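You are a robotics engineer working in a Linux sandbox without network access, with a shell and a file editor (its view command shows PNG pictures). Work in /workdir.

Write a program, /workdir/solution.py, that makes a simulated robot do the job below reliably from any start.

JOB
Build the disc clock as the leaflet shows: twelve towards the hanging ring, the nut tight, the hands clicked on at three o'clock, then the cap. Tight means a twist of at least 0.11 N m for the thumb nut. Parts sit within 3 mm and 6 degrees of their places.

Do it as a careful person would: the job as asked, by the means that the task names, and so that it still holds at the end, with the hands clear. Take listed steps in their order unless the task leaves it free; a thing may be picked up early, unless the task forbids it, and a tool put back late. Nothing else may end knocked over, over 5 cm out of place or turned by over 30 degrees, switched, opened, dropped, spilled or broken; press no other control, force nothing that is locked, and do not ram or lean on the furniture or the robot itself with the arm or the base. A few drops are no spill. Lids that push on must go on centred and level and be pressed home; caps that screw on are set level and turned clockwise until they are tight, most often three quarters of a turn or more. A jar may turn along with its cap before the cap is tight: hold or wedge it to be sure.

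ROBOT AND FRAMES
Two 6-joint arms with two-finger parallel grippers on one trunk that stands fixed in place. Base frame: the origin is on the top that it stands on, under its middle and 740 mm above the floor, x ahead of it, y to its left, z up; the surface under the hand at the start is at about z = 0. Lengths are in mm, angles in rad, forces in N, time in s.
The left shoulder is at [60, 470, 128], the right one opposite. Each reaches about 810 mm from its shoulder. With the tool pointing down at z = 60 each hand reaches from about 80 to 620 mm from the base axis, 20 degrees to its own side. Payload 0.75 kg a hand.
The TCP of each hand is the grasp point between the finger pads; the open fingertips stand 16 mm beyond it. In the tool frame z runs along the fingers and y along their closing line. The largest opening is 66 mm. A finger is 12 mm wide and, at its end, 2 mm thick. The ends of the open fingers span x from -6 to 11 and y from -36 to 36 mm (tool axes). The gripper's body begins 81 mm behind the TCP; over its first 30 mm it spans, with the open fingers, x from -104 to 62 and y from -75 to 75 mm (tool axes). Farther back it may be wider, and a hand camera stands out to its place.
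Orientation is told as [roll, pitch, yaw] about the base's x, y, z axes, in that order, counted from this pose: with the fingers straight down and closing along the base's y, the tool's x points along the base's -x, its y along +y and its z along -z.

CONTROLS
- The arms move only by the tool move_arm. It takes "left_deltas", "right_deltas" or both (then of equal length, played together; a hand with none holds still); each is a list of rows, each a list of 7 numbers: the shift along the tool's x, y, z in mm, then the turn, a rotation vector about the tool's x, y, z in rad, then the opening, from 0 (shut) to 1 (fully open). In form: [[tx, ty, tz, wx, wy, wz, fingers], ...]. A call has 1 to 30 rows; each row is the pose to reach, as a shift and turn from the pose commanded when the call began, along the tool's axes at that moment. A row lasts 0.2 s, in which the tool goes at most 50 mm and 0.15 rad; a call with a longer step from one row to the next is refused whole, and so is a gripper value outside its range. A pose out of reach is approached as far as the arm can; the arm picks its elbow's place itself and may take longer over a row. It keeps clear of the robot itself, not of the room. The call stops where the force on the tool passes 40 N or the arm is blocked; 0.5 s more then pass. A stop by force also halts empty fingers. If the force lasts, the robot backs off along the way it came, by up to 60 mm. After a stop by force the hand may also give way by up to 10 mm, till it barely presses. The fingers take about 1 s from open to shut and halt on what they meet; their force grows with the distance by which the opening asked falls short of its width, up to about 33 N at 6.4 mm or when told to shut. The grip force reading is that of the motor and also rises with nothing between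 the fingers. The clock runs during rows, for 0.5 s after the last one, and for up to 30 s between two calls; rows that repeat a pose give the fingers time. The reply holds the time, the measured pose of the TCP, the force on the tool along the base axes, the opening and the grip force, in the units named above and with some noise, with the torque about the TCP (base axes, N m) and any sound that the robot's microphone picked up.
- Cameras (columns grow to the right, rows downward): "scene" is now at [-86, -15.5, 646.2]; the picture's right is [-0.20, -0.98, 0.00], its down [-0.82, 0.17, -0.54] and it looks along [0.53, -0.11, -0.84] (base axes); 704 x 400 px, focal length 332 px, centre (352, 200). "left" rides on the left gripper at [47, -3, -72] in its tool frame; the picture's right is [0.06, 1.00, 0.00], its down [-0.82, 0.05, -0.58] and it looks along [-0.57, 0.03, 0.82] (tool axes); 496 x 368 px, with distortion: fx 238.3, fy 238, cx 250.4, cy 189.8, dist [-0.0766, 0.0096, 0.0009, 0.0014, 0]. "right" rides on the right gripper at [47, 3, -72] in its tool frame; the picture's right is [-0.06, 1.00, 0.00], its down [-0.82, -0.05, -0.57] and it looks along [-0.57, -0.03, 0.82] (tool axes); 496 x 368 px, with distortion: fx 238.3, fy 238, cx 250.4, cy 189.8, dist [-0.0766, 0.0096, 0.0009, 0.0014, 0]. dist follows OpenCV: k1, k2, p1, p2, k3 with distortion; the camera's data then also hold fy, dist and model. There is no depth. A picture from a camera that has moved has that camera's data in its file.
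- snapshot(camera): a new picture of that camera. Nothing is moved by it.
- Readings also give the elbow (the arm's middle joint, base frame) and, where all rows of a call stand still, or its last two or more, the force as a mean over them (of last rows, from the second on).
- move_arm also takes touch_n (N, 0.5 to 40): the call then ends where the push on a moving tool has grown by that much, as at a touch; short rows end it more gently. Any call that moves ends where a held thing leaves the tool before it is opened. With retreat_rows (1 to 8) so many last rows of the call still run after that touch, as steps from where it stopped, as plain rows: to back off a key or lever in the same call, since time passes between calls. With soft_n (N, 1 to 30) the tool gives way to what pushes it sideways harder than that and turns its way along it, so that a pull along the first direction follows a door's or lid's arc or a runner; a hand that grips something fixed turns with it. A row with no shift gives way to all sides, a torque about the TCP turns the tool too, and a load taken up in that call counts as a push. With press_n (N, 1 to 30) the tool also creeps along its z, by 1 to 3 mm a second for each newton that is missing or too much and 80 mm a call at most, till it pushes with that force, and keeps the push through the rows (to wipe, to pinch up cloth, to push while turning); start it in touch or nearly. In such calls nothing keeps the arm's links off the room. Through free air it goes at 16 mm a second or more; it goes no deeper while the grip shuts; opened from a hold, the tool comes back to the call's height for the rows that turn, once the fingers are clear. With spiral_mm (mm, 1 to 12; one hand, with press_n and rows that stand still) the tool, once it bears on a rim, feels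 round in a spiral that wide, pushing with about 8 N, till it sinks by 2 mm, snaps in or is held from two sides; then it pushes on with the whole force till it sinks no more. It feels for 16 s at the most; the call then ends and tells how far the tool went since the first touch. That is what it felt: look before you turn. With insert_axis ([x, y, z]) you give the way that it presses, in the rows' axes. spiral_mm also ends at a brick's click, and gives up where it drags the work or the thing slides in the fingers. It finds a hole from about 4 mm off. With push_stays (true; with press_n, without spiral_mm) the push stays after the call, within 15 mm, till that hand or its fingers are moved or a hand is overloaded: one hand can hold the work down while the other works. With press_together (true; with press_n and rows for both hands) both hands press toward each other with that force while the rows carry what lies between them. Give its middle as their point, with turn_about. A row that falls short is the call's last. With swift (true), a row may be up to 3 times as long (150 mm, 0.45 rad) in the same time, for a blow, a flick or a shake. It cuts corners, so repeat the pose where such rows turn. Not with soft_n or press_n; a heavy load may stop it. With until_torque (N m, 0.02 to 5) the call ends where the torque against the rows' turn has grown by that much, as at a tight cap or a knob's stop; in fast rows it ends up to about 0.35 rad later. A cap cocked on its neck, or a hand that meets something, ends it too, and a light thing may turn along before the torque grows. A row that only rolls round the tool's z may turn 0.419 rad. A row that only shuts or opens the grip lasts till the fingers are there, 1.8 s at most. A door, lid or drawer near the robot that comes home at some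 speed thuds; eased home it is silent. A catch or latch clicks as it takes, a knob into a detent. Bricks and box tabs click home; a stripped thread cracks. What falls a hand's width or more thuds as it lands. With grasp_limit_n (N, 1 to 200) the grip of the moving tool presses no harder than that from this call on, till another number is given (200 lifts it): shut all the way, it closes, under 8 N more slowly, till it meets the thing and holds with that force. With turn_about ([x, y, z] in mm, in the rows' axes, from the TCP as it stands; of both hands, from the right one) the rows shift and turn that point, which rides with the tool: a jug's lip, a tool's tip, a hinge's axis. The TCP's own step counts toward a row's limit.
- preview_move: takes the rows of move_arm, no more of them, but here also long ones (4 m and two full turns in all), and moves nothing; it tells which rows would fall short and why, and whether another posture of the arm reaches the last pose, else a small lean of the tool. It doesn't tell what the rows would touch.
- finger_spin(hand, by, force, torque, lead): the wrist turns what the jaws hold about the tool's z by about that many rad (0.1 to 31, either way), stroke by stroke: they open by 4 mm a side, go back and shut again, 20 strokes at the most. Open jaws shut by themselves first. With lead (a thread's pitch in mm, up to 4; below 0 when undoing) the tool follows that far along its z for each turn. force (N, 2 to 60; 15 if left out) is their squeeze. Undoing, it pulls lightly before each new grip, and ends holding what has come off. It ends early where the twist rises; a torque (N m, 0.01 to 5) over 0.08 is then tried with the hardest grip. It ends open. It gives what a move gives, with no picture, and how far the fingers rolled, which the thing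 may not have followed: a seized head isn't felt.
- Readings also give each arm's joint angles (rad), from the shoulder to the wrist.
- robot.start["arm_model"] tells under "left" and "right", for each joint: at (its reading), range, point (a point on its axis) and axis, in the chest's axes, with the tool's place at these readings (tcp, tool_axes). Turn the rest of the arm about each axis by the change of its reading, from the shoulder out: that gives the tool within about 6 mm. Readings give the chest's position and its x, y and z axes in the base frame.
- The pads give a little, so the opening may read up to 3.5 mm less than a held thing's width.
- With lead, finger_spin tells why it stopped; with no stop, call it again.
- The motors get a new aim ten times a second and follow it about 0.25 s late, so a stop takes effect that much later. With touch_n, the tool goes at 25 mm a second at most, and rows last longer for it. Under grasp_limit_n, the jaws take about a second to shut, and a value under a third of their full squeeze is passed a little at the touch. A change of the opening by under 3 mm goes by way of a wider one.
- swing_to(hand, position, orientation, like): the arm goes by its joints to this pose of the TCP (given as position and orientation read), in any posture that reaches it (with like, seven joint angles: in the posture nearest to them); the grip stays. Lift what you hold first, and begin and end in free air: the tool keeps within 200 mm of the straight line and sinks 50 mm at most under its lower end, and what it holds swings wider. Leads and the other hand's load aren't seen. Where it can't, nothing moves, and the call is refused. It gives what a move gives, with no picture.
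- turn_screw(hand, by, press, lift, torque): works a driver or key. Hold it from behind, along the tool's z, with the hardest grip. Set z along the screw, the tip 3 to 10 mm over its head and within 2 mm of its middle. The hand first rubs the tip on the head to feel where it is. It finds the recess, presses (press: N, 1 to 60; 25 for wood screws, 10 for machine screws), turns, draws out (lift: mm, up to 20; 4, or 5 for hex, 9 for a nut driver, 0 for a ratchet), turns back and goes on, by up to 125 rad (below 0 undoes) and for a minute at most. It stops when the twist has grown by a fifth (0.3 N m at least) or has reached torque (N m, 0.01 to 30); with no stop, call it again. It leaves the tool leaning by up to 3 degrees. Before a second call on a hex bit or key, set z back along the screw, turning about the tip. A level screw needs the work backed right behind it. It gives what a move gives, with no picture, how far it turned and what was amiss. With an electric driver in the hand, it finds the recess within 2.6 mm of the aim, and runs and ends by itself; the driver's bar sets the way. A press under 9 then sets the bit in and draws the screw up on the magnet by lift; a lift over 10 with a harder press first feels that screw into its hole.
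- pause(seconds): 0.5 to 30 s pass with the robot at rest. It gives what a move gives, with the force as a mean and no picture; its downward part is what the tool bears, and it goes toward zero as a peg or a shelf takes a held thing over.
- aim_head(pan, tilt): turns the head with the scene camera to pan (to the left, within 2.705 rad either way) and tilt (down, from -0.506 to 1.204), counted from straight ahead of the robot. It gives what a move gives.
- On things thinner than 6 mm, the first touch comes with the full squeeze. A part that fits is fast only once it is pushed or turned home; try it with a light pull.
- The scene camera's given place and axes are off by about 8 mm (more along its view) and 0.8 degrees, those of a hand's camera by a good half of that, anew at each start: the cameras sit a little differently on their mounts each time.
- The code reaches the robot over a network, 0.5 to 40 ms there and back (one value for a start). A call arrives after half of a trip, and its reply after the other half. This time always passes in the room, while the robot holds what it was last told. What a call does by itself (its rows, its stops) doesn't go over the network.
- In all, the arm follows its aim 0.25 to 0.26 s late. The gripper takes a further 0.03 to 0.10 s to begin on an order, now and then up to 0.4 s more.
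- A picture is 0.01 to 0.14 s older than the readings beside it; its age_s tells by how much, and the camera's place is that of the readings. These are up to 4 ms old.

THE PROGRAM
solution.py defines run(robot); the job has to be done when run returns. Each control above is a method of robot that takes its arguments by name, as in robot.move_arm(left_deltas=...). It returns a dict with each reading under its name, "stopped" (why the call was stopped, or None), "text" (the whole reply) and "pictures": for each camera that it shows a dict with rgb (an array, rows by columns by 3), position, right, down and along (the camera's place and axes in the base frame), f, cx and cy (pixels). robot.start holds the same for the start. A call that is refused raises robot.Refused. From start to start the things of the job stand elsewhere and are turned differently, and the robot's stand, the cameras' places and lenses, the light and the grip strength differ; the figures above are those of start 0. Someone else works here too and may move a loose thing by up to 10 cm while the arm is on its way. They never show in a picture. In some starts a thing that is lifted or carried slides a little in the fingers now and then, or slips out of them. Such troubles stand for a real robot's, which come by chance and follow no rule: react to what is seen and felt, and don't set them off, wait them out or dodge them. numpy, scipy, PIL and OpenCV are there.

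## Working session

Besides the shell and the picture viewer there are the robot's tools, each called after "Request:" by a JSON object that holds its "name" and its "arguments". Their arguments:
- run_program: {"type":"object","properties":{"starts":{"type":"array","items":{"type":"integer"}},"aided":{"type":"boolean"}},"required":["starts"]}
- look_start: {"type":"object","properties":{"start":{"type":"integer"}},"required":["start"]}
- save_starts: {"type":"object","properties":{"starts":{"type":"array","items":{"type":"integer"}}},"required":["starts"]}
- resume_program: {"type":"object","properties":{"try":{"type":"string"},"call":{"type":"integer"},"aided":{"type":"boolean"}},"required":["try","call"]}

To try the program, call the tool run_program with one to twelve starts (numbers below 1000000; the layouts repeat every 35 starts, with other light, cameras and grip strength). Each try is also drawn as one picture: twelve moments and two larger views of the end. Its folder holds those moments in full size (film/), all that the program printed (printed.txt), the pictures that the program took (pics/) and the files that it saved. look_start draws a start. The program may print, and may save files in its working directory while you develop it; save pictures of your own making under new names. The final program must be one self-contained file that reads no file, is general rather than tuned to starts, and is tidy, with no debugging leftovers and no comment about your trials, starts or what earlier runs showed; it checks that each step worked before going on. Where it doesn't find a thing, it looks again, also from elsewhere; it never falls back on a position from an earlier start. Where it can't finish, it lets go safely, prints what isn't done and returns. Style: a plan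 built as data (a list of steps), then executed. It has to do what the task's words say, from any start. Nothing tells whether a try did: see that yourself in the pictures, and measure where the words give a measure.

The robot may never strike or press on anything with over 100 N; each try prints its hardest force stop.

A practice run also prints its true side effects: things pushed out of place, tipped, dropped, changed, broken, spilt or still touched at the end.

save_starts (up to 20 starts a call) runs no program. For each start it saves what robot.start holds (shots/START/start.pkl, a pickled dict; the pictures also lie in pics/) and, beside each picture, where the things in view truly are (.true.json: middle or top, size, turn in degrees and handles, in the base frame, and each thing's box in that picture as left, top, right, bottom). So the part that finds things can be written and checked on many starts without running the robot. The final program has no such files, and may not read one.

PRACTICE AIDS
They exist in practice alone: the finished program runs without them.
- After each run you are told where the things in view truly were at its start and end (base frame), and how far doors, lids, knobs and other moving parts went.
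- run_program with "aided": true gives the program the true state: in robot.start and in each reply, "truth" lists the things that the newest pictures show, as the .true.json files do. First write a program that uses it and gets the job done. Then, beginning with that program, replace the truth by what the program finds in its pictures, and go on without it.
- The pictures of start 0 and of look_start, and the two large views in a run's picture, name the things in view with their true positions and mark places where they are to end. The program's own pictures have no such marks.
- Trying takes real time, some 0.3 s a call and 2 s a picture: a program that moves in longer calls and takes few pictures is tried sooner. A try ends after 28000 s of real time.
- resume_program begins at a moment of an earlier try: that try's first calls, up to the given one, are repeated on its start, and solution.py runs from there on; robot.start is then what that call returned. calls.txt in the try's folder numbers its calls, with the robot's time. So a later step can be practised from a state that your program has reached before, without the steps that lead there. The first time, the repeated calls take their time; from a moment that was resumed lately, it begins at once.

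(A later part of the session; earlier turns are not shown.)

```bash
cd /workdir && cat src/a_geometry.py src/b_picture.py
```

```text
"""Builds the disc clock with a two-armed robot.

The head camera tells roughly where things lie. The hand cameras fit outlines to
their pictures, which locates each part and at the same time calibrates the arms
against the plaque and the parts board. PLAN, at the end, lists the steps.
Lengths are in mm and angles in rad. A frame is a 4 x 4 matrix.
"""
import cv2
import numpy as np
from scipy.spatial.transform import Rotation

DEG = np.pi / 180
UP = np.array([0.0, 0.0, 1.0])
FINGERS_DOWN = np.diag([-1.0, 1.0, -1.0])


class Trouble(Exception):
    """Something did not work out; the text says what."""


# ---------------------------------------------------------------- geometry

def turn(vector):
    return cv2.Rodrigues(np.asarray(vector, float))[0]


def turn_vector(matrix):
    return Rotation.from_matrix(matrix).as_rotvec()


def frame(position=(0, 0, 0), rotation=np.eye(3)):
    result = np.eye(4)
    result[:3, :3], result[:3, 3] = rotation, position
    return result


def level_frame(position, yaw=0.0):
    return frame(position, turn(UP * yaw))


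def tool_frame(position, yaw):
    """The frame of a tool that points straight down."""
    return frame(position, turn(UP * yaw) @ FINGERS_DOWN)


def inverse(a):
    return frame(-a[:3, :3].T @ a[:3, 3], a[:3, :3].T)


def placed(a, points):
    return np.asarray(points, float) @ a[:3, :3].T + a[:3, 3]


def shifted(a, shift):
    return frame(a[:3, 3] + shift, a[:3, :3])


def nudged(a, step):
    """Frame a, shifted by step[:3] and turned about its origin by step[3:]."""
    return frame(a[:3, 3] + step[:3], turn(step[3:]) @ a[:3, :3])


def difference(a, b):
    """The step that nudges frame a onto frame b."""
    return np.r_[b[:3, 3] - a[:3, 3], turn_vector(b[:3, :3] @ a[:3, :3].T)]


def length(vector):
    return float(np.linalg.norm(vector))


def unit(vectors):
    vectors = np.asarray(vectors, float)
    return vectors / np.maximum(np.linalg.norm(vectors, axis=-1, keepdims=True), 1e-9)


def wrapped(angle, period=2 * np.pi):
    return (angle + period / 2) % period - period / 2


def heading(a):
    """The direction of the frame's x axis, seen from above."""
    return float(np.arctan2(a[1, 0], a[0, 0]))


def tool_yaw(a):
    return float(np.arctan2(-a[1, 0], -a[0, 0]))


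def lean(a):
    """The angle between the frame's z axis and the vertical."""
    return float(np.arccos(min(1.0, abs(a[2, 2]))))


def bearing(angle):
    return np.array([np.cos(angle), np.sin(angle), 0.0])


def circle(radius, count):
    """Points and outward normals of a circle."""
    angles = (np.arange(count) + 0.5) * 2 * np.pi / count
    normals = np.c_[np.cos(angles), np.sin(angles)]
    return radius * normals, normals


def square(half, corner, spacing):
    """Points and outward normals of a square with round corners."""
    count = round(2 * (half - corner) / spacing)
    along = ((np.arange(count) + 0.5) / count * 2 - 1) * (half - corner)
    count = max(1, round(corner * np.pi / 2 / spacing))
    angles = (np.arange(count) + 0.5) / count * np.pi / 2
    arc = np.c_[np.cos(angles), np.sin(angles)]
    points = np.r_[np.c_[np.full_like(along, half), along], half - corner + corner * arc]
    normals = np.r_[np.tile([1.0, 0.0], (len(along), 1)), arc]
    quarters = [turn(UP * k * np.pi / 2)[:2, :2] for k in range(4)]
    return np.vstack([points @ q.T for q in quarters]), np.vstack([normals @ q.T for q in quarters])


def at_height(points, height):
    return np.c_[points, np.broadcast_to(height, len(points))]


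# ---------------------------------------------------------------- pictures

FINGER_END = 16.0                    # how far the fingertips stand beyond the TCP
FINGER_FRONT, FINGER_BACK = 8.45, -1.5   # the ends of a fingertip along the tool's x


def brightness(colours):
    return np.log(colours.mean(-1) + 8)


def darkness(colours):
    return -brightness(colours)


def purpleness(colours):
    return ((colours[..., 0] + colours[..., 2]) / 2 - colours[..., 1]) / (colours.mean(-1) + 10)


def warmth(colours):
    return (colours[..., 0] - colours[..., 2]) / (colours.mean(-1) + 10)


class Picture:
    """A camera's picture with its lens. Its true frame, camera, is set by the survey."""

    def __init__(self, name, data, width=None):
        self.name, self.width = name, width
        self.rgb = np.asarray(data["rgb"], np.float32)
        self.focal = np.array([data["f"], data.get("fy", data["f"])])
        self.centre = np.array([data["cx"], data["cy"]])
        self.distortion = np.array(data.get("dist", np.zeros(5)), float)
        axes = np.c_[data["right"], data["down"], data["along"]]
        self.read = frame(data["position"], Rotation.from_matrix(axes).as_matrix())
        self.camera = self.read
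        self.tool = None
        self.clear = np.zeros(self.rgb.shape[:2], np.uint8)
        self.clear[3:-3, 3:-3] = 1

    def pixels(self, points):
        """Where points, given in the camera's frame, show in the picture."""
        depth = np.maximum(points[..., 2], 1e-3)
        x, y = points[..., 0] / depth, points[..., 1] / depth
        r2 = np.minimum(x * x + y * y, 2.6)
        k1, k2, p1, p2, k3 = self.distortion
        gain = 1 + r2 * (k1 + r2 * (k2 + r2 * k3))
        bent = np.stack([x * gain + 2 * p1 * x * y + p2 * (r2 + 2 * x * x),
                         y * gain + p1 * (r2 + 2 * y * y) + 2 * p2 * x * y], -1)
        return np.clip(bent * self.focal + self.centre, -2e4, 2e4)

    def project(self, points):
        """Where points, given in the base frame, show in the picture."""
        return self.pixels(placed(inverse(self.camera), points))

    def colours(self, pixels):
        pixels = np.asarray(pixels, np.float32)
        grid = pixels if pixels.ndim == 3 else pixels[None]
        found = cv2.remap(self.rgb, grid, None, cv2.INTER_LINEAR, borderMode=cv2.BORDER_REPLICATE)
        return found if pixels.ndim == 3 else found[0]

    def shows(self, pixels):
        """Which pixels lie in the picture and are not hidden."""
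        rows, columns = self.clear.shape
        index = np.rint(pixels).astype(int)
        return self.clear[np.clip(index[..., 1], 0, rows - 1), np.clip(index[..., 0], 0, columns - 1)] > 0

    def hide(self, polygon, margin=2):
        corners = [np.rint(polygon).astype(np.int32)]
        cv2.fillPoly(self.clear, corners, 0)
        cv2.polylines(self.clear, corners, True, 0, 2 * margin + 1)

    def hide_fingers(self, mount):
        """Marks what the fingers and their carriage cover; mount is the camera in the tool's frame."""
        view = inverse(mount)
        for side in (-1, 1):
            front = np.array([FINGER_FRONT, side * self.width / 2, FINGER_END])
            back = np.array([FINGER_BACK, side * self.width / 2, FINGER_END])
            outer = front + [8.4, side * 20.7, -46.0]
            edge = self.pixels(placed(view, [outer + [0, side * 60, 0], outer, front, back,
                                             back + [-12.4, side * 2.1, -40.0]]))
            far = self.centre[0] + side * 900
            self.hide(np.r_[edge, [[edge[-1, 0], 600], [far, 600], [far, edge[0, 1]]]])

    def trace(self, pixels, normals, quality, contrast, reach):
        """Follows each outward normal to where quality drops most.

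        Returns the edge's pixels, to a fraction, and which of them are good.
        """
        steps = np.arange(-reach - 3, reach + 3.01, 0.5)
        line = pixels[:, None] + normals[:, None] * steps[:, None]
        across = np.c_[-normals[:, 1], normals[:, 0]][:, None] * 0.8
        profile = (self.colours(line - across) + self.colours(line) + self.colours(line + across)) / 3
        value = quality(profile)
        drop = value[:, 2:-10] - value[:, 10:-2]
        drop = drop + 0.5 * (value[:, 4:-8] - value[:, 8:-4])
        seen = self.shows(line)
        drop[~(seen[:, 2:-10] & seen[:, 10:-2])] = 0
        best = (drop * (1 - 0.3 * (steps[6:-6] / reach) ** 2)).argmax(1)
        each = np.arange(len(pixels))
        window = profile[each[:, None], best[:, None] + np.arange(1, 12)]
        inside, outside = window[:, :2].mean(1), window[:, -2:].mean(1)
        step = inside - outside
        share = ((window - outside[:, None]) * step[:, None]).sum(-1) / ((step * step).sum(-1)[:, None] + 1e-6)
        share = np.clip(share, -0.2, 1.2)
        offset = (share.sum(1) - (share[:, 0] + share[:, -1]) / 2) / 2 - 2.5
        good = (drop[each, best] > 1.3 * contrast) & (np.abs(offset) < 1.5)
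        return pixels + normals * (steps[best + 6] + offset)[:, None], good


class Edge:
    """A stretch of outline: points and outward normals in a thing's own frame."""

    def __init__(self, points, normals, quality, contrast, noise=0.5, tangents=None):
        self.points = np.asarray(points, float).reshape(-1, 3)
        self.normals = np.asarray(normals, float).reshape(-1, 3)
        self.tangents = np.cross(UP, self.normals) if tangents is None else np.asarray(tangents, float)
        self.quality, self.contrast, self.noise = quality, contrast, noise

    def find(self, picture, view, reach):
        """Looks for the edge around where view (thing to camera) puts it."""
        points = placed(view, self.points)
        pixels = picture.pixels(points)
        use = picture.shows(pixels) & (points[:, 2] > 20)
        self.expected = int(use.sum())
        self.used, self.found, self.across = np.zeros((0, 3)), np.zeros((0, 2)), np.zeros((0, 2))
        if self.expected:
            points, pixels, axes = points[use], pixels[use], view[:3, :3].T
            along = unit(picture.pixels(points + 0.2 * self.tangents[use] @ axes) - pixels)
            across = np.c_[-along[:, 1], along[:, 0]]
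            outward = picture.pixels(points + 0.2 * self.normals[use] @ axes) - pixels
            across *= np.sign((outward * across).sum(1))[:, None]
            found, good = picture.trace(pixels, across, self.quality, self.contrast, reach)
            self.used, self.found, self.across = self.points[use][good], found[good], across[good]

    def misses(self, picture, view):
        return ((picture.pixels(placed(view, self.used)) - self.found) * self.across).sum(1)


class Fit:
    """Adjusts parameters, from a guess and its covariance, until outlines lie on a picture's edges.

    views(x) gives, by name, each thing's frame in the camera's; outline(name, view) gives its edges.
    """

    def __init__(self, picture, views, outline, guess, covariance, reaches):
        x, prior = guess.copy(), np.linalg.inv(covariance)
        nudges = np.diag(np.sqrt(np.diag(covariance)) * 1e-3)
        for reach in reaches:
            now = views(x)
            self.edges = [(name, edge) for name, view in now.items() for edge in outline(name, view)]
            for name, edge in self.edges:
                edge.find(picture, now[name], reach)
            noise = np.concatenate([np.full(len(edge.used), edge.noise) for _, edge in self.edges])
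            start, misses = x.copy(), self.misses(picture, now)
            slopes = np.array([(self.misses(picture, views(x + d)) - misses) / d.sum() for d in nudges]).T
            for width in np.geomspace(reach, max(0.35, reach / 6), 6):
                left = misses + slopes @ (x - start)
                weights = 1 / (1 + (left / width) ** 2) ** 2 / (noise * max(1.0, reach / 3)) ** 2
                information = prior + slopes.T @ (slopes * weights[:, None])
                x = x - np.linalg.solve(information, prior @ (x - guess) + slopes.T @ (weights * left))
        self.x, self.covariance = x, np.linalg.inv(information)
        self.surprise = float((x - guess) @ prior @ (x - guess))
        now = views(x)
        self.hits, self.expected = dict.fromkeys(now, 0), dict.fromkeys(now, 0)
        for name, edge in self.edges:
            self.hits[name] += int((np.abs(edge.misses(picture, now[name])) < 0.9).sum())
            self.expected[name] += edge.expected

    def misses(self, picture, views):
        return np.concatenate([edge.misses(picture, views[name]) for name, edge in self.edges])

    def share(self, name):
        """The part of a thing's visible outline that was found in place."""
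        return self.hits[name] / max(self.expected[name], 1)


def facing(view, points, normals):
    """Which walls of an upright prism face the camera."""
    eye = inverse(view)[:3, 3]
    return ((eye[:2] - points) * normals).sum(1) > 0


def silhouette(view, shape, foot, top, quality, contrast, noise=0.5, with_foot=True):
    """The edge of an upright prism against its background."""
    points, normals = shape
    near = facing(view, points, normals)
    use = np.ones(len(points), bool) if with_foot else ~near
    return Edge(at_height(points, np.where(near, foot, top))[use], at_height(normals, 0)[use],
                quality, contrast, noise)
```

```bash
cd /workdir && cat src/c_survey.py
```

```text
# ---------------------------------------------------------------- calibration

JOINTS = [0, 1, 3, 4, 5, 6]          # the readings list seven joints, of which the third is fixed
PLAQUE_HALF, PLAQUE_TOP = 74.7, 20.0
BOARD_HALF, BOARD_TOP = 104.8, 9.0
LANDMARKS = {
    "plaque": (square(PLAQUE_HALF, 22.0, 4.0), PLAQUE_TOP, purpleness, 0.12),
    "board": (square(BOARD_HALF, 5.0, 5.0), BOARD_TOP, warmth, 0.14),
}


def read_tool(reply, side):
    orientation = Rotation.from_euler("xyz", reply[side + "_orientation"]).as_matrix()
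    return frame(reply[side + "_position"], orientation @ FINGERS_DOWN)


class Chain:
    """An arm's kinematics, as its motors see them."""

    def __init__(self, start, side):
        model = start["arm_model"][side]
        chest = frame(start["chest position"], np.array(start["chest axes"]).T)
        self.zero = np.array(model["at"])[JOINTS]
        self.limits = np.array(model["range"])[JOINTS]
        self.points = placed(chest, np.array(model["point"])[JOINTS])
        self.axes = unit(np.array(model["axis"])[JOINTS] @ chest[:3, :3].T)
        self.tool = chest @ frame(model["tcp"], Rotation.from_matrix(np.array(model["tool_axes"]).T).as_matrix())
        self.shoulder = self.points[1]

    def links(self, joints):
        """How each link has moved since the model's posture."""
        moved, result = np.eye(4), []
        for axis, point, angle in zip(self.axes, self.points, joints - self.zero):
            rotation = turn(axis * angle)
            moved = moved @ frame(point - rotation @ point, rotation)
            result.append(moved)
        return np.array(result)

    def forward(self, joints):
        return self.links(joints)[-1] @ self.tool

    def jacobian(self, joints):
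        """The tool's frame, and how it shifts and turns with each joint."""
        links = self.links(joints)
        tool = links[-1] @ self.tool
        axes = np.einsum("nij,nj->ni", links[:, :3, :3], self.axes)
        points = np.einsum("nij,nj->ni", links[:, :3, :3], self.points) + links[:, :3, 3]
        return tool, np.r_[np.cross(axes, tool[:3, 3] - points).T, axes.T]

    def solve(self, goal, joints):
        """The posture near joints that comes closest to goal."""
        weights = np.repeat([1.0, 300.0], 3)
        for _ in range(40):
            tool, slopes = self.jacobian(joints)
            error, slopes = difference(tool, goal) * weights, slopes * weights[:, None]
            if length(error) < 0.005:
                break
            step = np.linalg.solve(slopes.T @ slopes + (1 + 10 * length(error)) * np.eye(6), slopes.T @ error)
            joints = joints + step * min(1.0, 0.4 / max(np.abs(step).max(), 1e-9))
            joints[2] = max(joints[2], 0.2)
        return joints


class Survey:
    """A Kalman filter over all that links the readings to the room.

    For each arm it holds six joint offsets, two sags and the hand camera's shift and turn on its
    mount; for the head camera its shift and turn; for plaque and board their x, y and heading.
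    """

    ARM_DOUBT = np.r_[np.array([0.7, 1, 1, 2, 2, 2.5, 0.7, 0.7]) * DEG, [4.0] * 3, [0.4 * DEG] * 3]
    BLOCKS = {"left": ARM_DOUBT, "right": ARM_DOUBT, "scene": np.repeat([7.0, 0.8 * DEG], 3),
              "plaque": np.ones(3), "board": np.ones(3)}

    def __init__(self, start):
        ends = np.cumsum([len(doubt) for doubt in self.BLOCKS.values()])
        self.index = {name: np.arange(end - len(doubt), end) for (name, doubt), end in zip(self.BLOCKS.items(), ends)}
        self.x = np.zeros(ends[-1])
        self.covariance = np.diag(np.concatenate(list(self.BLOCKS.values())) ** 2)
        self.chains = {side: Chain(start, side) for side in ("left", "right")}
        self.given_mounts = {side: inverse(read_tool(start, side)) @ Picture(side, start["pictures"][side]).read
                             for side in self.chains}
        self.last_joints = {side: chain.zero for side, chain in self.chains.items()}
        self.known = set()

    def offsets(self, side, joints, x=None):
        """How far the links stand from what the motors read."""
        own = (self.x if x is None else x)[self.index[side]]
        levers = self.chains[side].jacobian(joints)[1][2, 1:3] / [400, 300]
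        return own[:6] + np.r_[0, own[6:8] * levers, 0, 0, 0]

    def tool(self, side, joints, x=None):
        return self.chains[side].forward(joints + self.offsets(side, joints, x))

    def joints_for(self, side, goal, near):
        true = self.chains[side].solve(goal, near + self.offsets(side, near))
        return true - self.offsets(side, true - self.offsets(side, true))

    def mount(self, side, x=None):
        return nudged(self.given_mounts[side], (self.x if x is None else x)[self.index[side]][8:])

    def place(self, name, x=None):
        own = (self.x if x is None else x)[self.index[name]]
        return level_frame([own[0], own[1], 0], own[2])

    def camera(self, picture, x=None):
        if picture.name == "scene":
            return nudged(picture.read, (self.x if x is None else x)[self.index["scene"]])
        return self.tool(picture.name, picture.joints, x) @ self.mount(picture.name, x)

    def loosen(self, name, doubt):
        index = self.index[name][:len(doubt)]
        self.covariance[index, index] += np.square(doubt)

    def reset(self, name, place, shift_doubt, turn_doubt):
        """Takes a landmark to be about at place, whatever was known of it."""
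        index = self.index[name]
        self.x[index] = place[0, 3], place[1, 3], heading(place)
        self.covariance[index], self.covariance[:, index] = 0, 0
        self.loosen(name, [shift_doubt, shift_doubt, turn_doubt])
        self.known.add(name)

    def fit(self, picture, index, views, outline, reaches):
        """Fits the states at index to the picture, without taking the result over."""
        def whole(part):
            x = self.x.copy()
            x[index] = part
            return x
        return Fit(picture, lambda part: views(whole(part)), outline, self.x[index],
                   self.covariance[np.ix_(index, index)], reaches)

    def accept(self, index, fit):
        before = self.covariance[np.ix_(index, index)]
        gain = np.linalg.solve(before, self.covariance[index]).T
        self.x = self.x + gain @ (fit.x - self.x[index])
        self.covariance = self.covariance + gain @ (fit.covariance - before) @ gain.T
        self.covariance = (self.covariance + self.covariance.T) / 2

    def register(self, picture, joints=None):
        """Gives the picture its frames as far as they are known."""
        if joints is not None:
            side = picture.name
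            picture.joints = self.chains[side].solve(picture.read @ inverse(self.given_mounts[side]), joints)
            picture.tool = self.tool(side, picture.joints)
            picture.hide_fingers(self.mount(side))
        picture.camera = self.camera(picture)

    def measure_fingers(self, picture):
        """Finds where the camera sits from the fingertips in its picture. Tells whether that worked."""
        side = picture.name
        edges = []
        for sign in (-1, 1):
            front = np.array([FINGER_FRONT, sign * picture.width / 2, FINGER_END])
            back = np.array([FINGER_BACK, sign * picture.width / 2, FINGER_END])
            for origin, end, normal, spots in (
                    (front, back, [0, -sign, 0], np.linspace(0.2, 0.8, 10)),
                    (front, front + [1.82, sign * 4.49, -10], [1, 0, 0], np.linspace(0.4, 1.4, 10)),
                    (back, back + [-3.1, sign * 0.53, -10], [0, -sign, 0], np.linspace(0.2, 1.2, 10))):
                edges.append(Edge(origin + spots[:, None] * (end - origin), [normal] * 10, darkness, 0.25,
                                  tangents=[unit(end - origin)] * 10))
        index = self.index[side][8:]
        fit = self.fit(picture, index, lambda x: {"fingers": inverse(self.mount(side, x))},
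                       lambda name, view: edges, (30, 16, 8, 4, 2, 2))
        if fit.share("fingers") > 0.75:
            self.accept(index, fit)
        return fit.share("fingers") > 0.75

    def sight_landmarks(self, picture):
        """Corrects everything by the landmarks in the picture. Returns those that were not in place."""
        if picture.name != "scene":
            travelled = length((picture.joints - self.last_joints[picture.name])[:5])
            self.last_joints[picture.name] = picture.joints
            self.loosen(picture.name, np.full(6, (0.02 + 0.1 * min(travelled, 1.0) ** 0.5) * DEG))

        def outline(name, view):
            shape, top, quality, contrast = LANDMARKS[name]
            return [silhouette(view, shape, 0, top, quality, contrast, 0.8, with_foot=picture.name == "scene")]

        names, missing = sorted(self.known), []
        while names:
            index = np.concatenate([self.index[name] for name in [picture.name] + names])

            def views(x):
                room = inverse(self.camera(picture, x))
                return {name: room @ self.place(name, x) for name in names}
            fit = self.fit(picture, index, views, outline, self.reaches(picture, index, views))
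            worst = min(names, key=lambda name: fit.share(name) if fit.hits[name] >= 10 else 0)
            if fit.share(worst) > 0.45 and fit.hits[worst] >= 10:
                self.accept(index, fit)
                break
            names.remove(worst)
            if fit.expected[worst] >= 30:
                missing.append(worst)
        picture.landmarks = {name: fit.hits[name] for name in names}
        picture.camera = self.camera(picture)
        if picture.name != "scene":
            picture.tool = self.tool(picture.name, picture.joints)
        return missing

    def reaches(self, picture, index, views):
        """Search widths in pixels, from what the present doubt calls for down to the finest."""
        root = np.linalg.cholesky(self.covariance[np.ix_(index, index)])
        corners = np.array([[a, b, 10.0] for a in (-70, 70) for b in (-70, 70)])

        def spots(x):
            return np.concatenate([placed(view, corners) for view in views(x).values()])
        middle, spread = spots(self.x), 0
        for column in root.T:
            x = self.x.copy()
            x[index] += column
            spread = spread + ((spots(x) - middle) ** 2).sum(1)
        widest = 3 * np.median(np.sqrt(spread) / np.linalg.norm(middle, axis=1)) * picture.focal[0]
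        return [reach for reach in (40, 24, 14) if reach < 1.7 * widest] + [8, 4, 2, 2]
```

```bash
cd /workdir && cat src/d_arm.py build.py x.py dbg.py v.py
```

```text
# ---------------------------------------------------------------- arms

FULL_OPENING = 66.0
PLAY = np.array([0.27, 0.7, 0.5, 0.2, 0.2, 0.35]) * DEG     # how far a joint trails its aim by friction
STIFFNESS = np.array([43, 265, 227, 10, 37, 10.4]) * 1e3      # N mm per rad
DETOUR = np.array([1.0, -2.0, 1.5, 1.5, -1.5, 0.0]) * DEG   # where a repeatable approach starts from


class Arm:
    """Moves one arm to frames in the room, allowing for its sag and its friction.

    joints is the posture that the motors read; aim is the posture that they are taken to be told.
    """

    def __init__(self, robot, survey, side):
        self.robot, self.survey, self.side = robot, survey, side
        self.chain = survey.chains[side]
        self.opening = FULL_OPENING
        self.read(robot.start)
        self.aim = self.joints + self.sag(self.joints)

    def read(self, reply):
        side = self.side
        self.reply = reply
        self.joints = self.chain.solve(read_tool(reply, side), np.array(reply[side + "_joint angles"])[JOINTS])
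        self.width = reply[side + "_gripper_width"]
        self.force = np.array(reply.get(side + "_mean force", reply[side + "_ft_force"]))

    @property
    def tool(self):
        return self.survey.tool(self.side, self.joints)

    def sag(self, joints):
        levers = self.chain.jacobian(joints)[1][2, 1:3]
        return np.r_[0, levers * [0.95 / 500, 0.25 / 300], 0, 0, 0] * DEG

    def posture(self, goal):
        """The readings at which the tool is at goal, or None if it is out of reach."""
        away = goal[:3, 3] - self.chain.shoulder
        waist = np.arctan2(away[1], away[0])
        sense = np.sign(self.chain.axes[0, 2])
        near = np.array([sense * waist, 0, 1.6, 0, 1.6, sense * wrapped(waist - tool_yaw(goal))])
        joints = self.survey.joints_for(self.side, goal, near)
        joints[5] = wrapped(joints[5])
        inside = np.all((joints > self.chain.limits[:, 0] + 0.05) & (joints < self.chain.limits[:, 1] - 0.05))
        return joints if inside and length(difference(self.survey.tool(self.side, joints), goal)[:3]) < 0.5 else None

    def send(self, aims, **options):
        """One call of move_arm. Returns why it stopped, or None."""
        origin, rows = inverse(self.chain.forward(self.aim)), []
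        for aim in aims:
            step = origin @ self.chain.forward(aim)
            rows.append([*step[:3, 3].tolist(), *turn_vector(step[:3, :3]).tolist(), self.opening / FULL_OPENING])
        self.read(self.robot.move_arm(**{self.side + "_deltas": rows}, **options))
        stopped = self.reply["stopped"]
        self.aim = self.joints + self.sag(self.joints) if stopped else aims[-1]
        return stopped

    def follow(self, postures, hold=2, trust=1.0, **options):
        """Leads the joints through postures. trust is how far the outcome corrects the believed aim."""
        before, friction, aims = self.joints, np.clip(self.aim - self.joints - self.sag(self.joints), -PLAY, PLAY), [self.aim]
        moved = np.zeros(6, bool)
        for joints in postures:
            friction = np.clip(friction + 8 * (joints - before), -PLAY, PLAY)
            moved |= np.abs(joints - self.joints) > 0.5 * DEG
            last, aim = aims[-1], joints + self.sag(joints) + friction
            step = difference(self.chain.forward(last), self.chain.forward(aim))
            count = int(max(length(step[:3]) / 45, length(step[3:]) / 0.14)) + 1
            aims += [last + (aim - last) * (k + 1) / count for k in range(count)]
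            before = joints
        aims = aims[1:] + aims[-1:] * hold
        for first in range(0, len(aims), 30):
            stopped = self.send(aims[first:first + 30], **options)
            if stopped:
                return stopped
        self.aim = self.aim + trust * moved * (self.joints - postures[-1])
        return None

    def line(self, goal, step):
        """Postures that take the tool straight to goal, by about step mm a row."""
        start, end = self.tool, self.posture(goal)
        if end is None:
            raise Trouble(f"the {self.side} hand cannot reach {goal[:3, 3].round()}")
        distance = length(goal[:3, 3] - start[:3, 3])
        turning = abs(end[0] - end[5] - self.joints[0] + self.joints[5]) + length((end - self.joints)[3:5]) / 2
        count = int(max(distance / step, turning / 0.11, abs(end[0] - self.joints[0]) / 0.11)) + 1
        postures = []
        for share in np.arange(1, count + 1) / count:
            near = self.joints + share * (end - self.joints)
            between = frame(start[:3, 3] + share * (goal[:3, 3] - start[:3, 3]), self.survey.tool(self.side, near)[:3, :3])
            postures.append(self.survey.joints_for(self.side, between, near))
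        return postures

    def go(self, goal, step=28.0, **options):
        """Moves through free air."""
        stopped = self.follow(self.line(goal, step), **options)
        if stopped:
            raise Trouble(f"the {self.side} arm was stopped: {stopped}")

    def land(self, goal, tolerance, tries=8, point=(0, 0, FINGER_END)):
        """Comes to goal from the same side again and again, till point on the tool is on its spot."""
        end = self.posture(goal)
        for attempt in range(tries):
            self.follow([end + DETOUR * share for share in (0.6, 1, 1, 0.75, 0.5, 0.25, 0)], 3, 1 / (attempt + 1))
            error = placed(self.tool, point) - placed(goal, point)
            if length(error[:2]) < tolerance:
                break
        return error

    def push(self, force, rows=3, **options):
        """Sets the aims so that the tool, where it stands, exerts this force. No force lets the arm rest."""
        give = self.chain.jacobian(self.joints)[1][:3].T @ np.asarray(force, float) / STIFFNESS
        aim = self.joints + self.sag(self.joints) + give + np.clip(4 * give, -PLAY, PLAY)
        return self.send([self.aim + (aim - self.aim) * min(1, (k + 1) / rows) for k in range(rows + 3)], **options)

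    def grip(self, opening, **options):
        self.opening = float(np.clip(opening, 0, FULL_OPENING))
        self.send([self.aim] * 3, **options)

    def look(self):
        picture = Picture(self.side, self.robot.snapshot(camera=self.side)["pictures"][self.side], self.width)
        self.survey.register(picture, self.joints)
        return picture
import glob,sys
parts=sorted(glob.glob('/workdir/src/*.py'))
text=''.join(open(p).read() for p in parts)
open('/workdir/lib.py','w').write(text)
if 'final' in sys.argv: open('/workdir/solution.py','w').write(text)
"""aided experiment harness"""
import pickle,numpy as np
from dbg import *
class Spy:
    def __init__(s,robot):
        s.r=robot; s.start=robot.start; s.Refused=robot.Refused; s.T={}; s.calls=[]; s.n=0; s.note(robot.start)
    def note(s,r):
        for t in r.get('truth',[]): s.T[t['name']]=t
    def __getattr__(s,k):
        f=getattr(s.r,k)
        def g(**a):
            r=f(**a); s.n+=1
            if k=='snapshot': s.note(r)
            s.calls.append((k,a,{q:v for q,v in r.items() if q!='pictures'})); return r
        return g
class X:
    def __init__(s,robot,state=None):
        s.robot=Spy(robot); s.T=s.robot.T; s.pics=[]
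        if state is None:
            s.S=Survey(robot.start); s.R=Arm(s.robot,s.S,'right'); s.L=Arm(s.robot,s.S,'left')
            s.S.reset('plaque',truthplace(s.T['clock plaque']),.4,.3*DEG); s.S.reset('board',truthplace(s.T['clock parts board']),.4,.2*DEG)
        else:
            d=pickle.load(open(state,'rb')); s.S=d['S']; s.T.update(d['T']); s.robot.n=d['n']
            s.R,s.L=Arm.__new__(Arm),Arm.__new__(Arm)
            for a,k in((s.R,'R'),(s.L,'L')): a.__dict__.update(d[k]); a.robot=s.robot; a.survey=s.S; a.chain=s.S.chains[a.side]
    def mark(s,name):
        f=lambda a:{k:v for k,v in a.__dict__.items() if k not in('robot','survey','chain')}
        pickle.dump(dict(S=s.S,T=s.T,R=f(s.R),L=f(s.L),n=s.robot.n),open(name+'.pkl','wb')); print('MARK',name,s.robot.n)
    def see(s,arm,tag='',fingers=False,land=True):
        p=arm.look()
        if fingers:
            p.clear[3:-3,3:-3]=1
            if not s.S.measure_fingers(p): print('fingers failed')
            s.S.register(p,arm.joints)
        if land:
            m=s.S.sight_landmarks(p)
            if m: print('missing',m,tag)
        p.tag=tag; p.truth={k:dict(v) for k,v in s.T.items()}; p.mount=s.S.mount(arm.side); p.plaque=s.S.place('plaque'); s.pics.append(p); return p
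    def c(s,name): return np.array(s.T[name]['centre'],float)
    def t(s,name): t=s.T[name]; return f"{name.split()[-1]} {t['centre']} y{t['yaw']} t{t['tilt']} {t['foot_top_z']}"
    def save(s): pickle.dump((s.pics,s.robot.calls),open('log.pkl','wb'))
def waist(arm,p): d=np.array(p)[:2]-arm.chain.shoulder[:2]; return np.arctan2(d[1],d[0])
def at(p,z,yaw,x=0.0):
    "tool frame with fingertips at height z and tool point (x,0) over p"
    T=tool_frame([p[0],p[1],z+16],yaw); return shifted(T,-x*T[:3,0])
def err(arm,goal): d=difference(goal,arm.tool); return f"{d[:3].round(1)} {(d[3:]/DEG).round(1)}"
def pick(x,arm,name,ztip,yaw,opening,off=2.5,centre=None,limit=None,high=70):
    c=lambda: x.c(name) if centre is None else centre()
    arm.go(at(c(),max(high,ztip+50),yaw,off)); x.see(arm,'over '+name)
    arm.grip(opening)
    g=at(c(),ztip+18,yaw,off); arm.go(g,10); x.see(arm,'hover '+name)
    g=at(c(),ztip,yaw,off); arm.go(g,5); e=err(arm,g); x.see(arm,'at '+name); before=x.t(name)
    arm.grip(0,**({} if limit is None else dict(grasp_limit_n=limit))); print(name,'down',e,'grip',arm.width,arm.reply[arm.side+'_grasp_force'],err(arm,g)); x.see(arm,'gripped '+name)
    arm.go(shifted(g,UP*20),4); arm.go(at(c(),100,yaw,off),15); x.see(arm,'lifted '+name)
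    held=placed(inverse(arm.tool),c()); print(before,'->',x.t(name),'held',held); return held
def sink(arm,mm,step=1.0,**k):
    "shoulder-only descent"
    lever=arm.chain.jacobian(arm.joints)[1][2,1]; n=max(1,int(abs(mm)/step))
    return arm.follow([arm.joints+np.array([0,-mm/lever,0,0,0,0])*(i+1)/n for i in range(n)],trust=0,**k)
def short(arm): 
    r=arm.reply; return (r['stopped'] or '')[:100]+' '.join(l for l in r['text'].split('\n') if not l.startswith(('left_','right_','clock','chest','head','stopped')))[:300]
def short(arm): 
    r=arm.reply; return (r['stopped'] or '')[:100]+' '.join(l for l in r['text'].split('\n') if not l.startswith(('left_','right_','clock','chest','head','stopped','left joints','right joints')))[:400]
def spin(x,arm,**k):
    arm.read(x.robot.finger_spin(hand=arm.side,**k)); arm.aim=arm.joints+arm.sag(arm.joints); arm.opening=arm.width
def roll(x,arm,angle,step=.4,hold=2,**k):
    n=int(abs(angle)/step)+1; rows=[[0,0,0,0,0,angle*(i+1)/n,arm.opening/66] for i in range(n)]; rows+=rows[-1:]*hold
    arm.read(x.robot.move_arm(**{arm.side+'_deltas':rows},**k))
    if arm.reply['stopped']: arm.aim[5]=arm.joints[5]
    else: arm.aim=arm.aim+np.array([0,0,0,0,0,angle*np.sign(arm.chain.axes[0,2])])
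def hub(x,name):
    a=np.radians(x.T[name]['yaw']); c=x.c(name)
    return c-14.5*bearing(a) if name[0]=='h' else c-23.5*bearing(a+np.pi/2) if name[0]=='m' else c
import pickle,numpy as np,cv2,time
from lib import *
np.set_printoptions(precision=2,suppress=True,linewidth=200)
def truthplace(t):
    a=np.radians(t['yaw']); c=np.array(t['centre'],float)
    if t['name']=='clock plaque': c=c-9*bearing(a+np.pi/2); c[2]=0; return level_frame(c,a+np.pi/2)
    if t['name']=='clock parts board': c[2]=0; return level_frame(c,a+np.pi/2)
    return level_frame(c,a)
def show(pic,fit=None,sc=2,box=None,gamma=1,mask=True,views=None):
    im=cv2.resize((255*(pic.rgb[:,:,::-1]/255)**gamma).astype('u1'),None,fx=sc,fy=sc,interpolation=cv2.INTER_CUBIC)
    if mask:
        m=cv2.resize(pic.clear,None,fx=sc,fy=sc,interpolation=cv2.INTER_NEAREST)
        cs,_=cv2.findContours(m,cv2.RETR_LIST,cv2.CHAIN_APPROX_SIMPLE); cv2.drawContours(im,cs,-1,(255,128,0),1)
    for f in ([] if fit is None else fit if isinstance(fit,list) else [fit]):
        for n,e in f.edges:
            for a in e.found: cv2.circle(im,tuple(int(v) for v in (a+.5)*sc),1,(0,255,0),-1)
    if box is not None: im=im[max(0,int(box[1]*sc)):int(box[3]*sc),max(0,int(box[0]*sc)):int(box[2]*sc)]
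    return im
def tile(ims,cols,out='/workdir/tmp/a.png'):
    H=max(i.shape[0] for i in ims);W=max(i.shape[1] for i in ims)
    ims=[np.pad(i,((0,H-i.shape[0]),(0,W-i.shape[1]),(0,0))) for i in ims]
    while len(ims)%cols: ims.append(ims[0]*0)
    cv2.imwrite(out,np.vstack([np.hstack(ims[i:i+cols]) for i in range(0,len(ims),cols)]))
def label(im,t): im=np.ascontiguousarray(im); cv2.putText(im,str(t),(3,14),0,.5,(0,0,255),1); return im
def ortho(pic,place,z,half,res=0.25):
    a=np.arange(-half,half,res)+res/2; X,Y=np.meshgrid(a,-a)
    P=placed(place,np.stack([X,Y,np.full_like(X,z)],-1)); px=pic.project(P)
    return np.ascontiguousarray(np.clip(pic.colours(px),0,255).astype('u1')[:,:,::-1])
def gridon(im,half,res,step=10):
    for v in np.arange(-half//step*step,half+1,step):
        k=int(round((v+half)/res)); 
        cv2.line(im,(k,0),(k,6),(0,255,0),1); cv2.line(im,(0,k),(6,k),(0,255,0),1)
    return im
import sys
from dbg import *
# v.py run idx,idx,... [scale] [box] [cols]
pics,calls=pickle.load(open(f'runs/{sys.argv[1]}/log.pkl','rb'))
idx=[int(i) for i in sys.argv[2].split(',')] if sys.argv[2]!='all' else range(len(pics))
sc=float(sys.argv[3]) if len(sys.argv)>3 else 1
box=[int(v) for v in sys.argv[4].split(',')] if len(sys.argv)>4 and sys.argv[4]!='-' else None
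tile([label(show(pics[i],None,sc,box,gamma=.7,mask=False),f'{i} {pics[i].tag}') for i in idx],int(sys.argv[5]) if len(sys.argv)>5 else 3)
```

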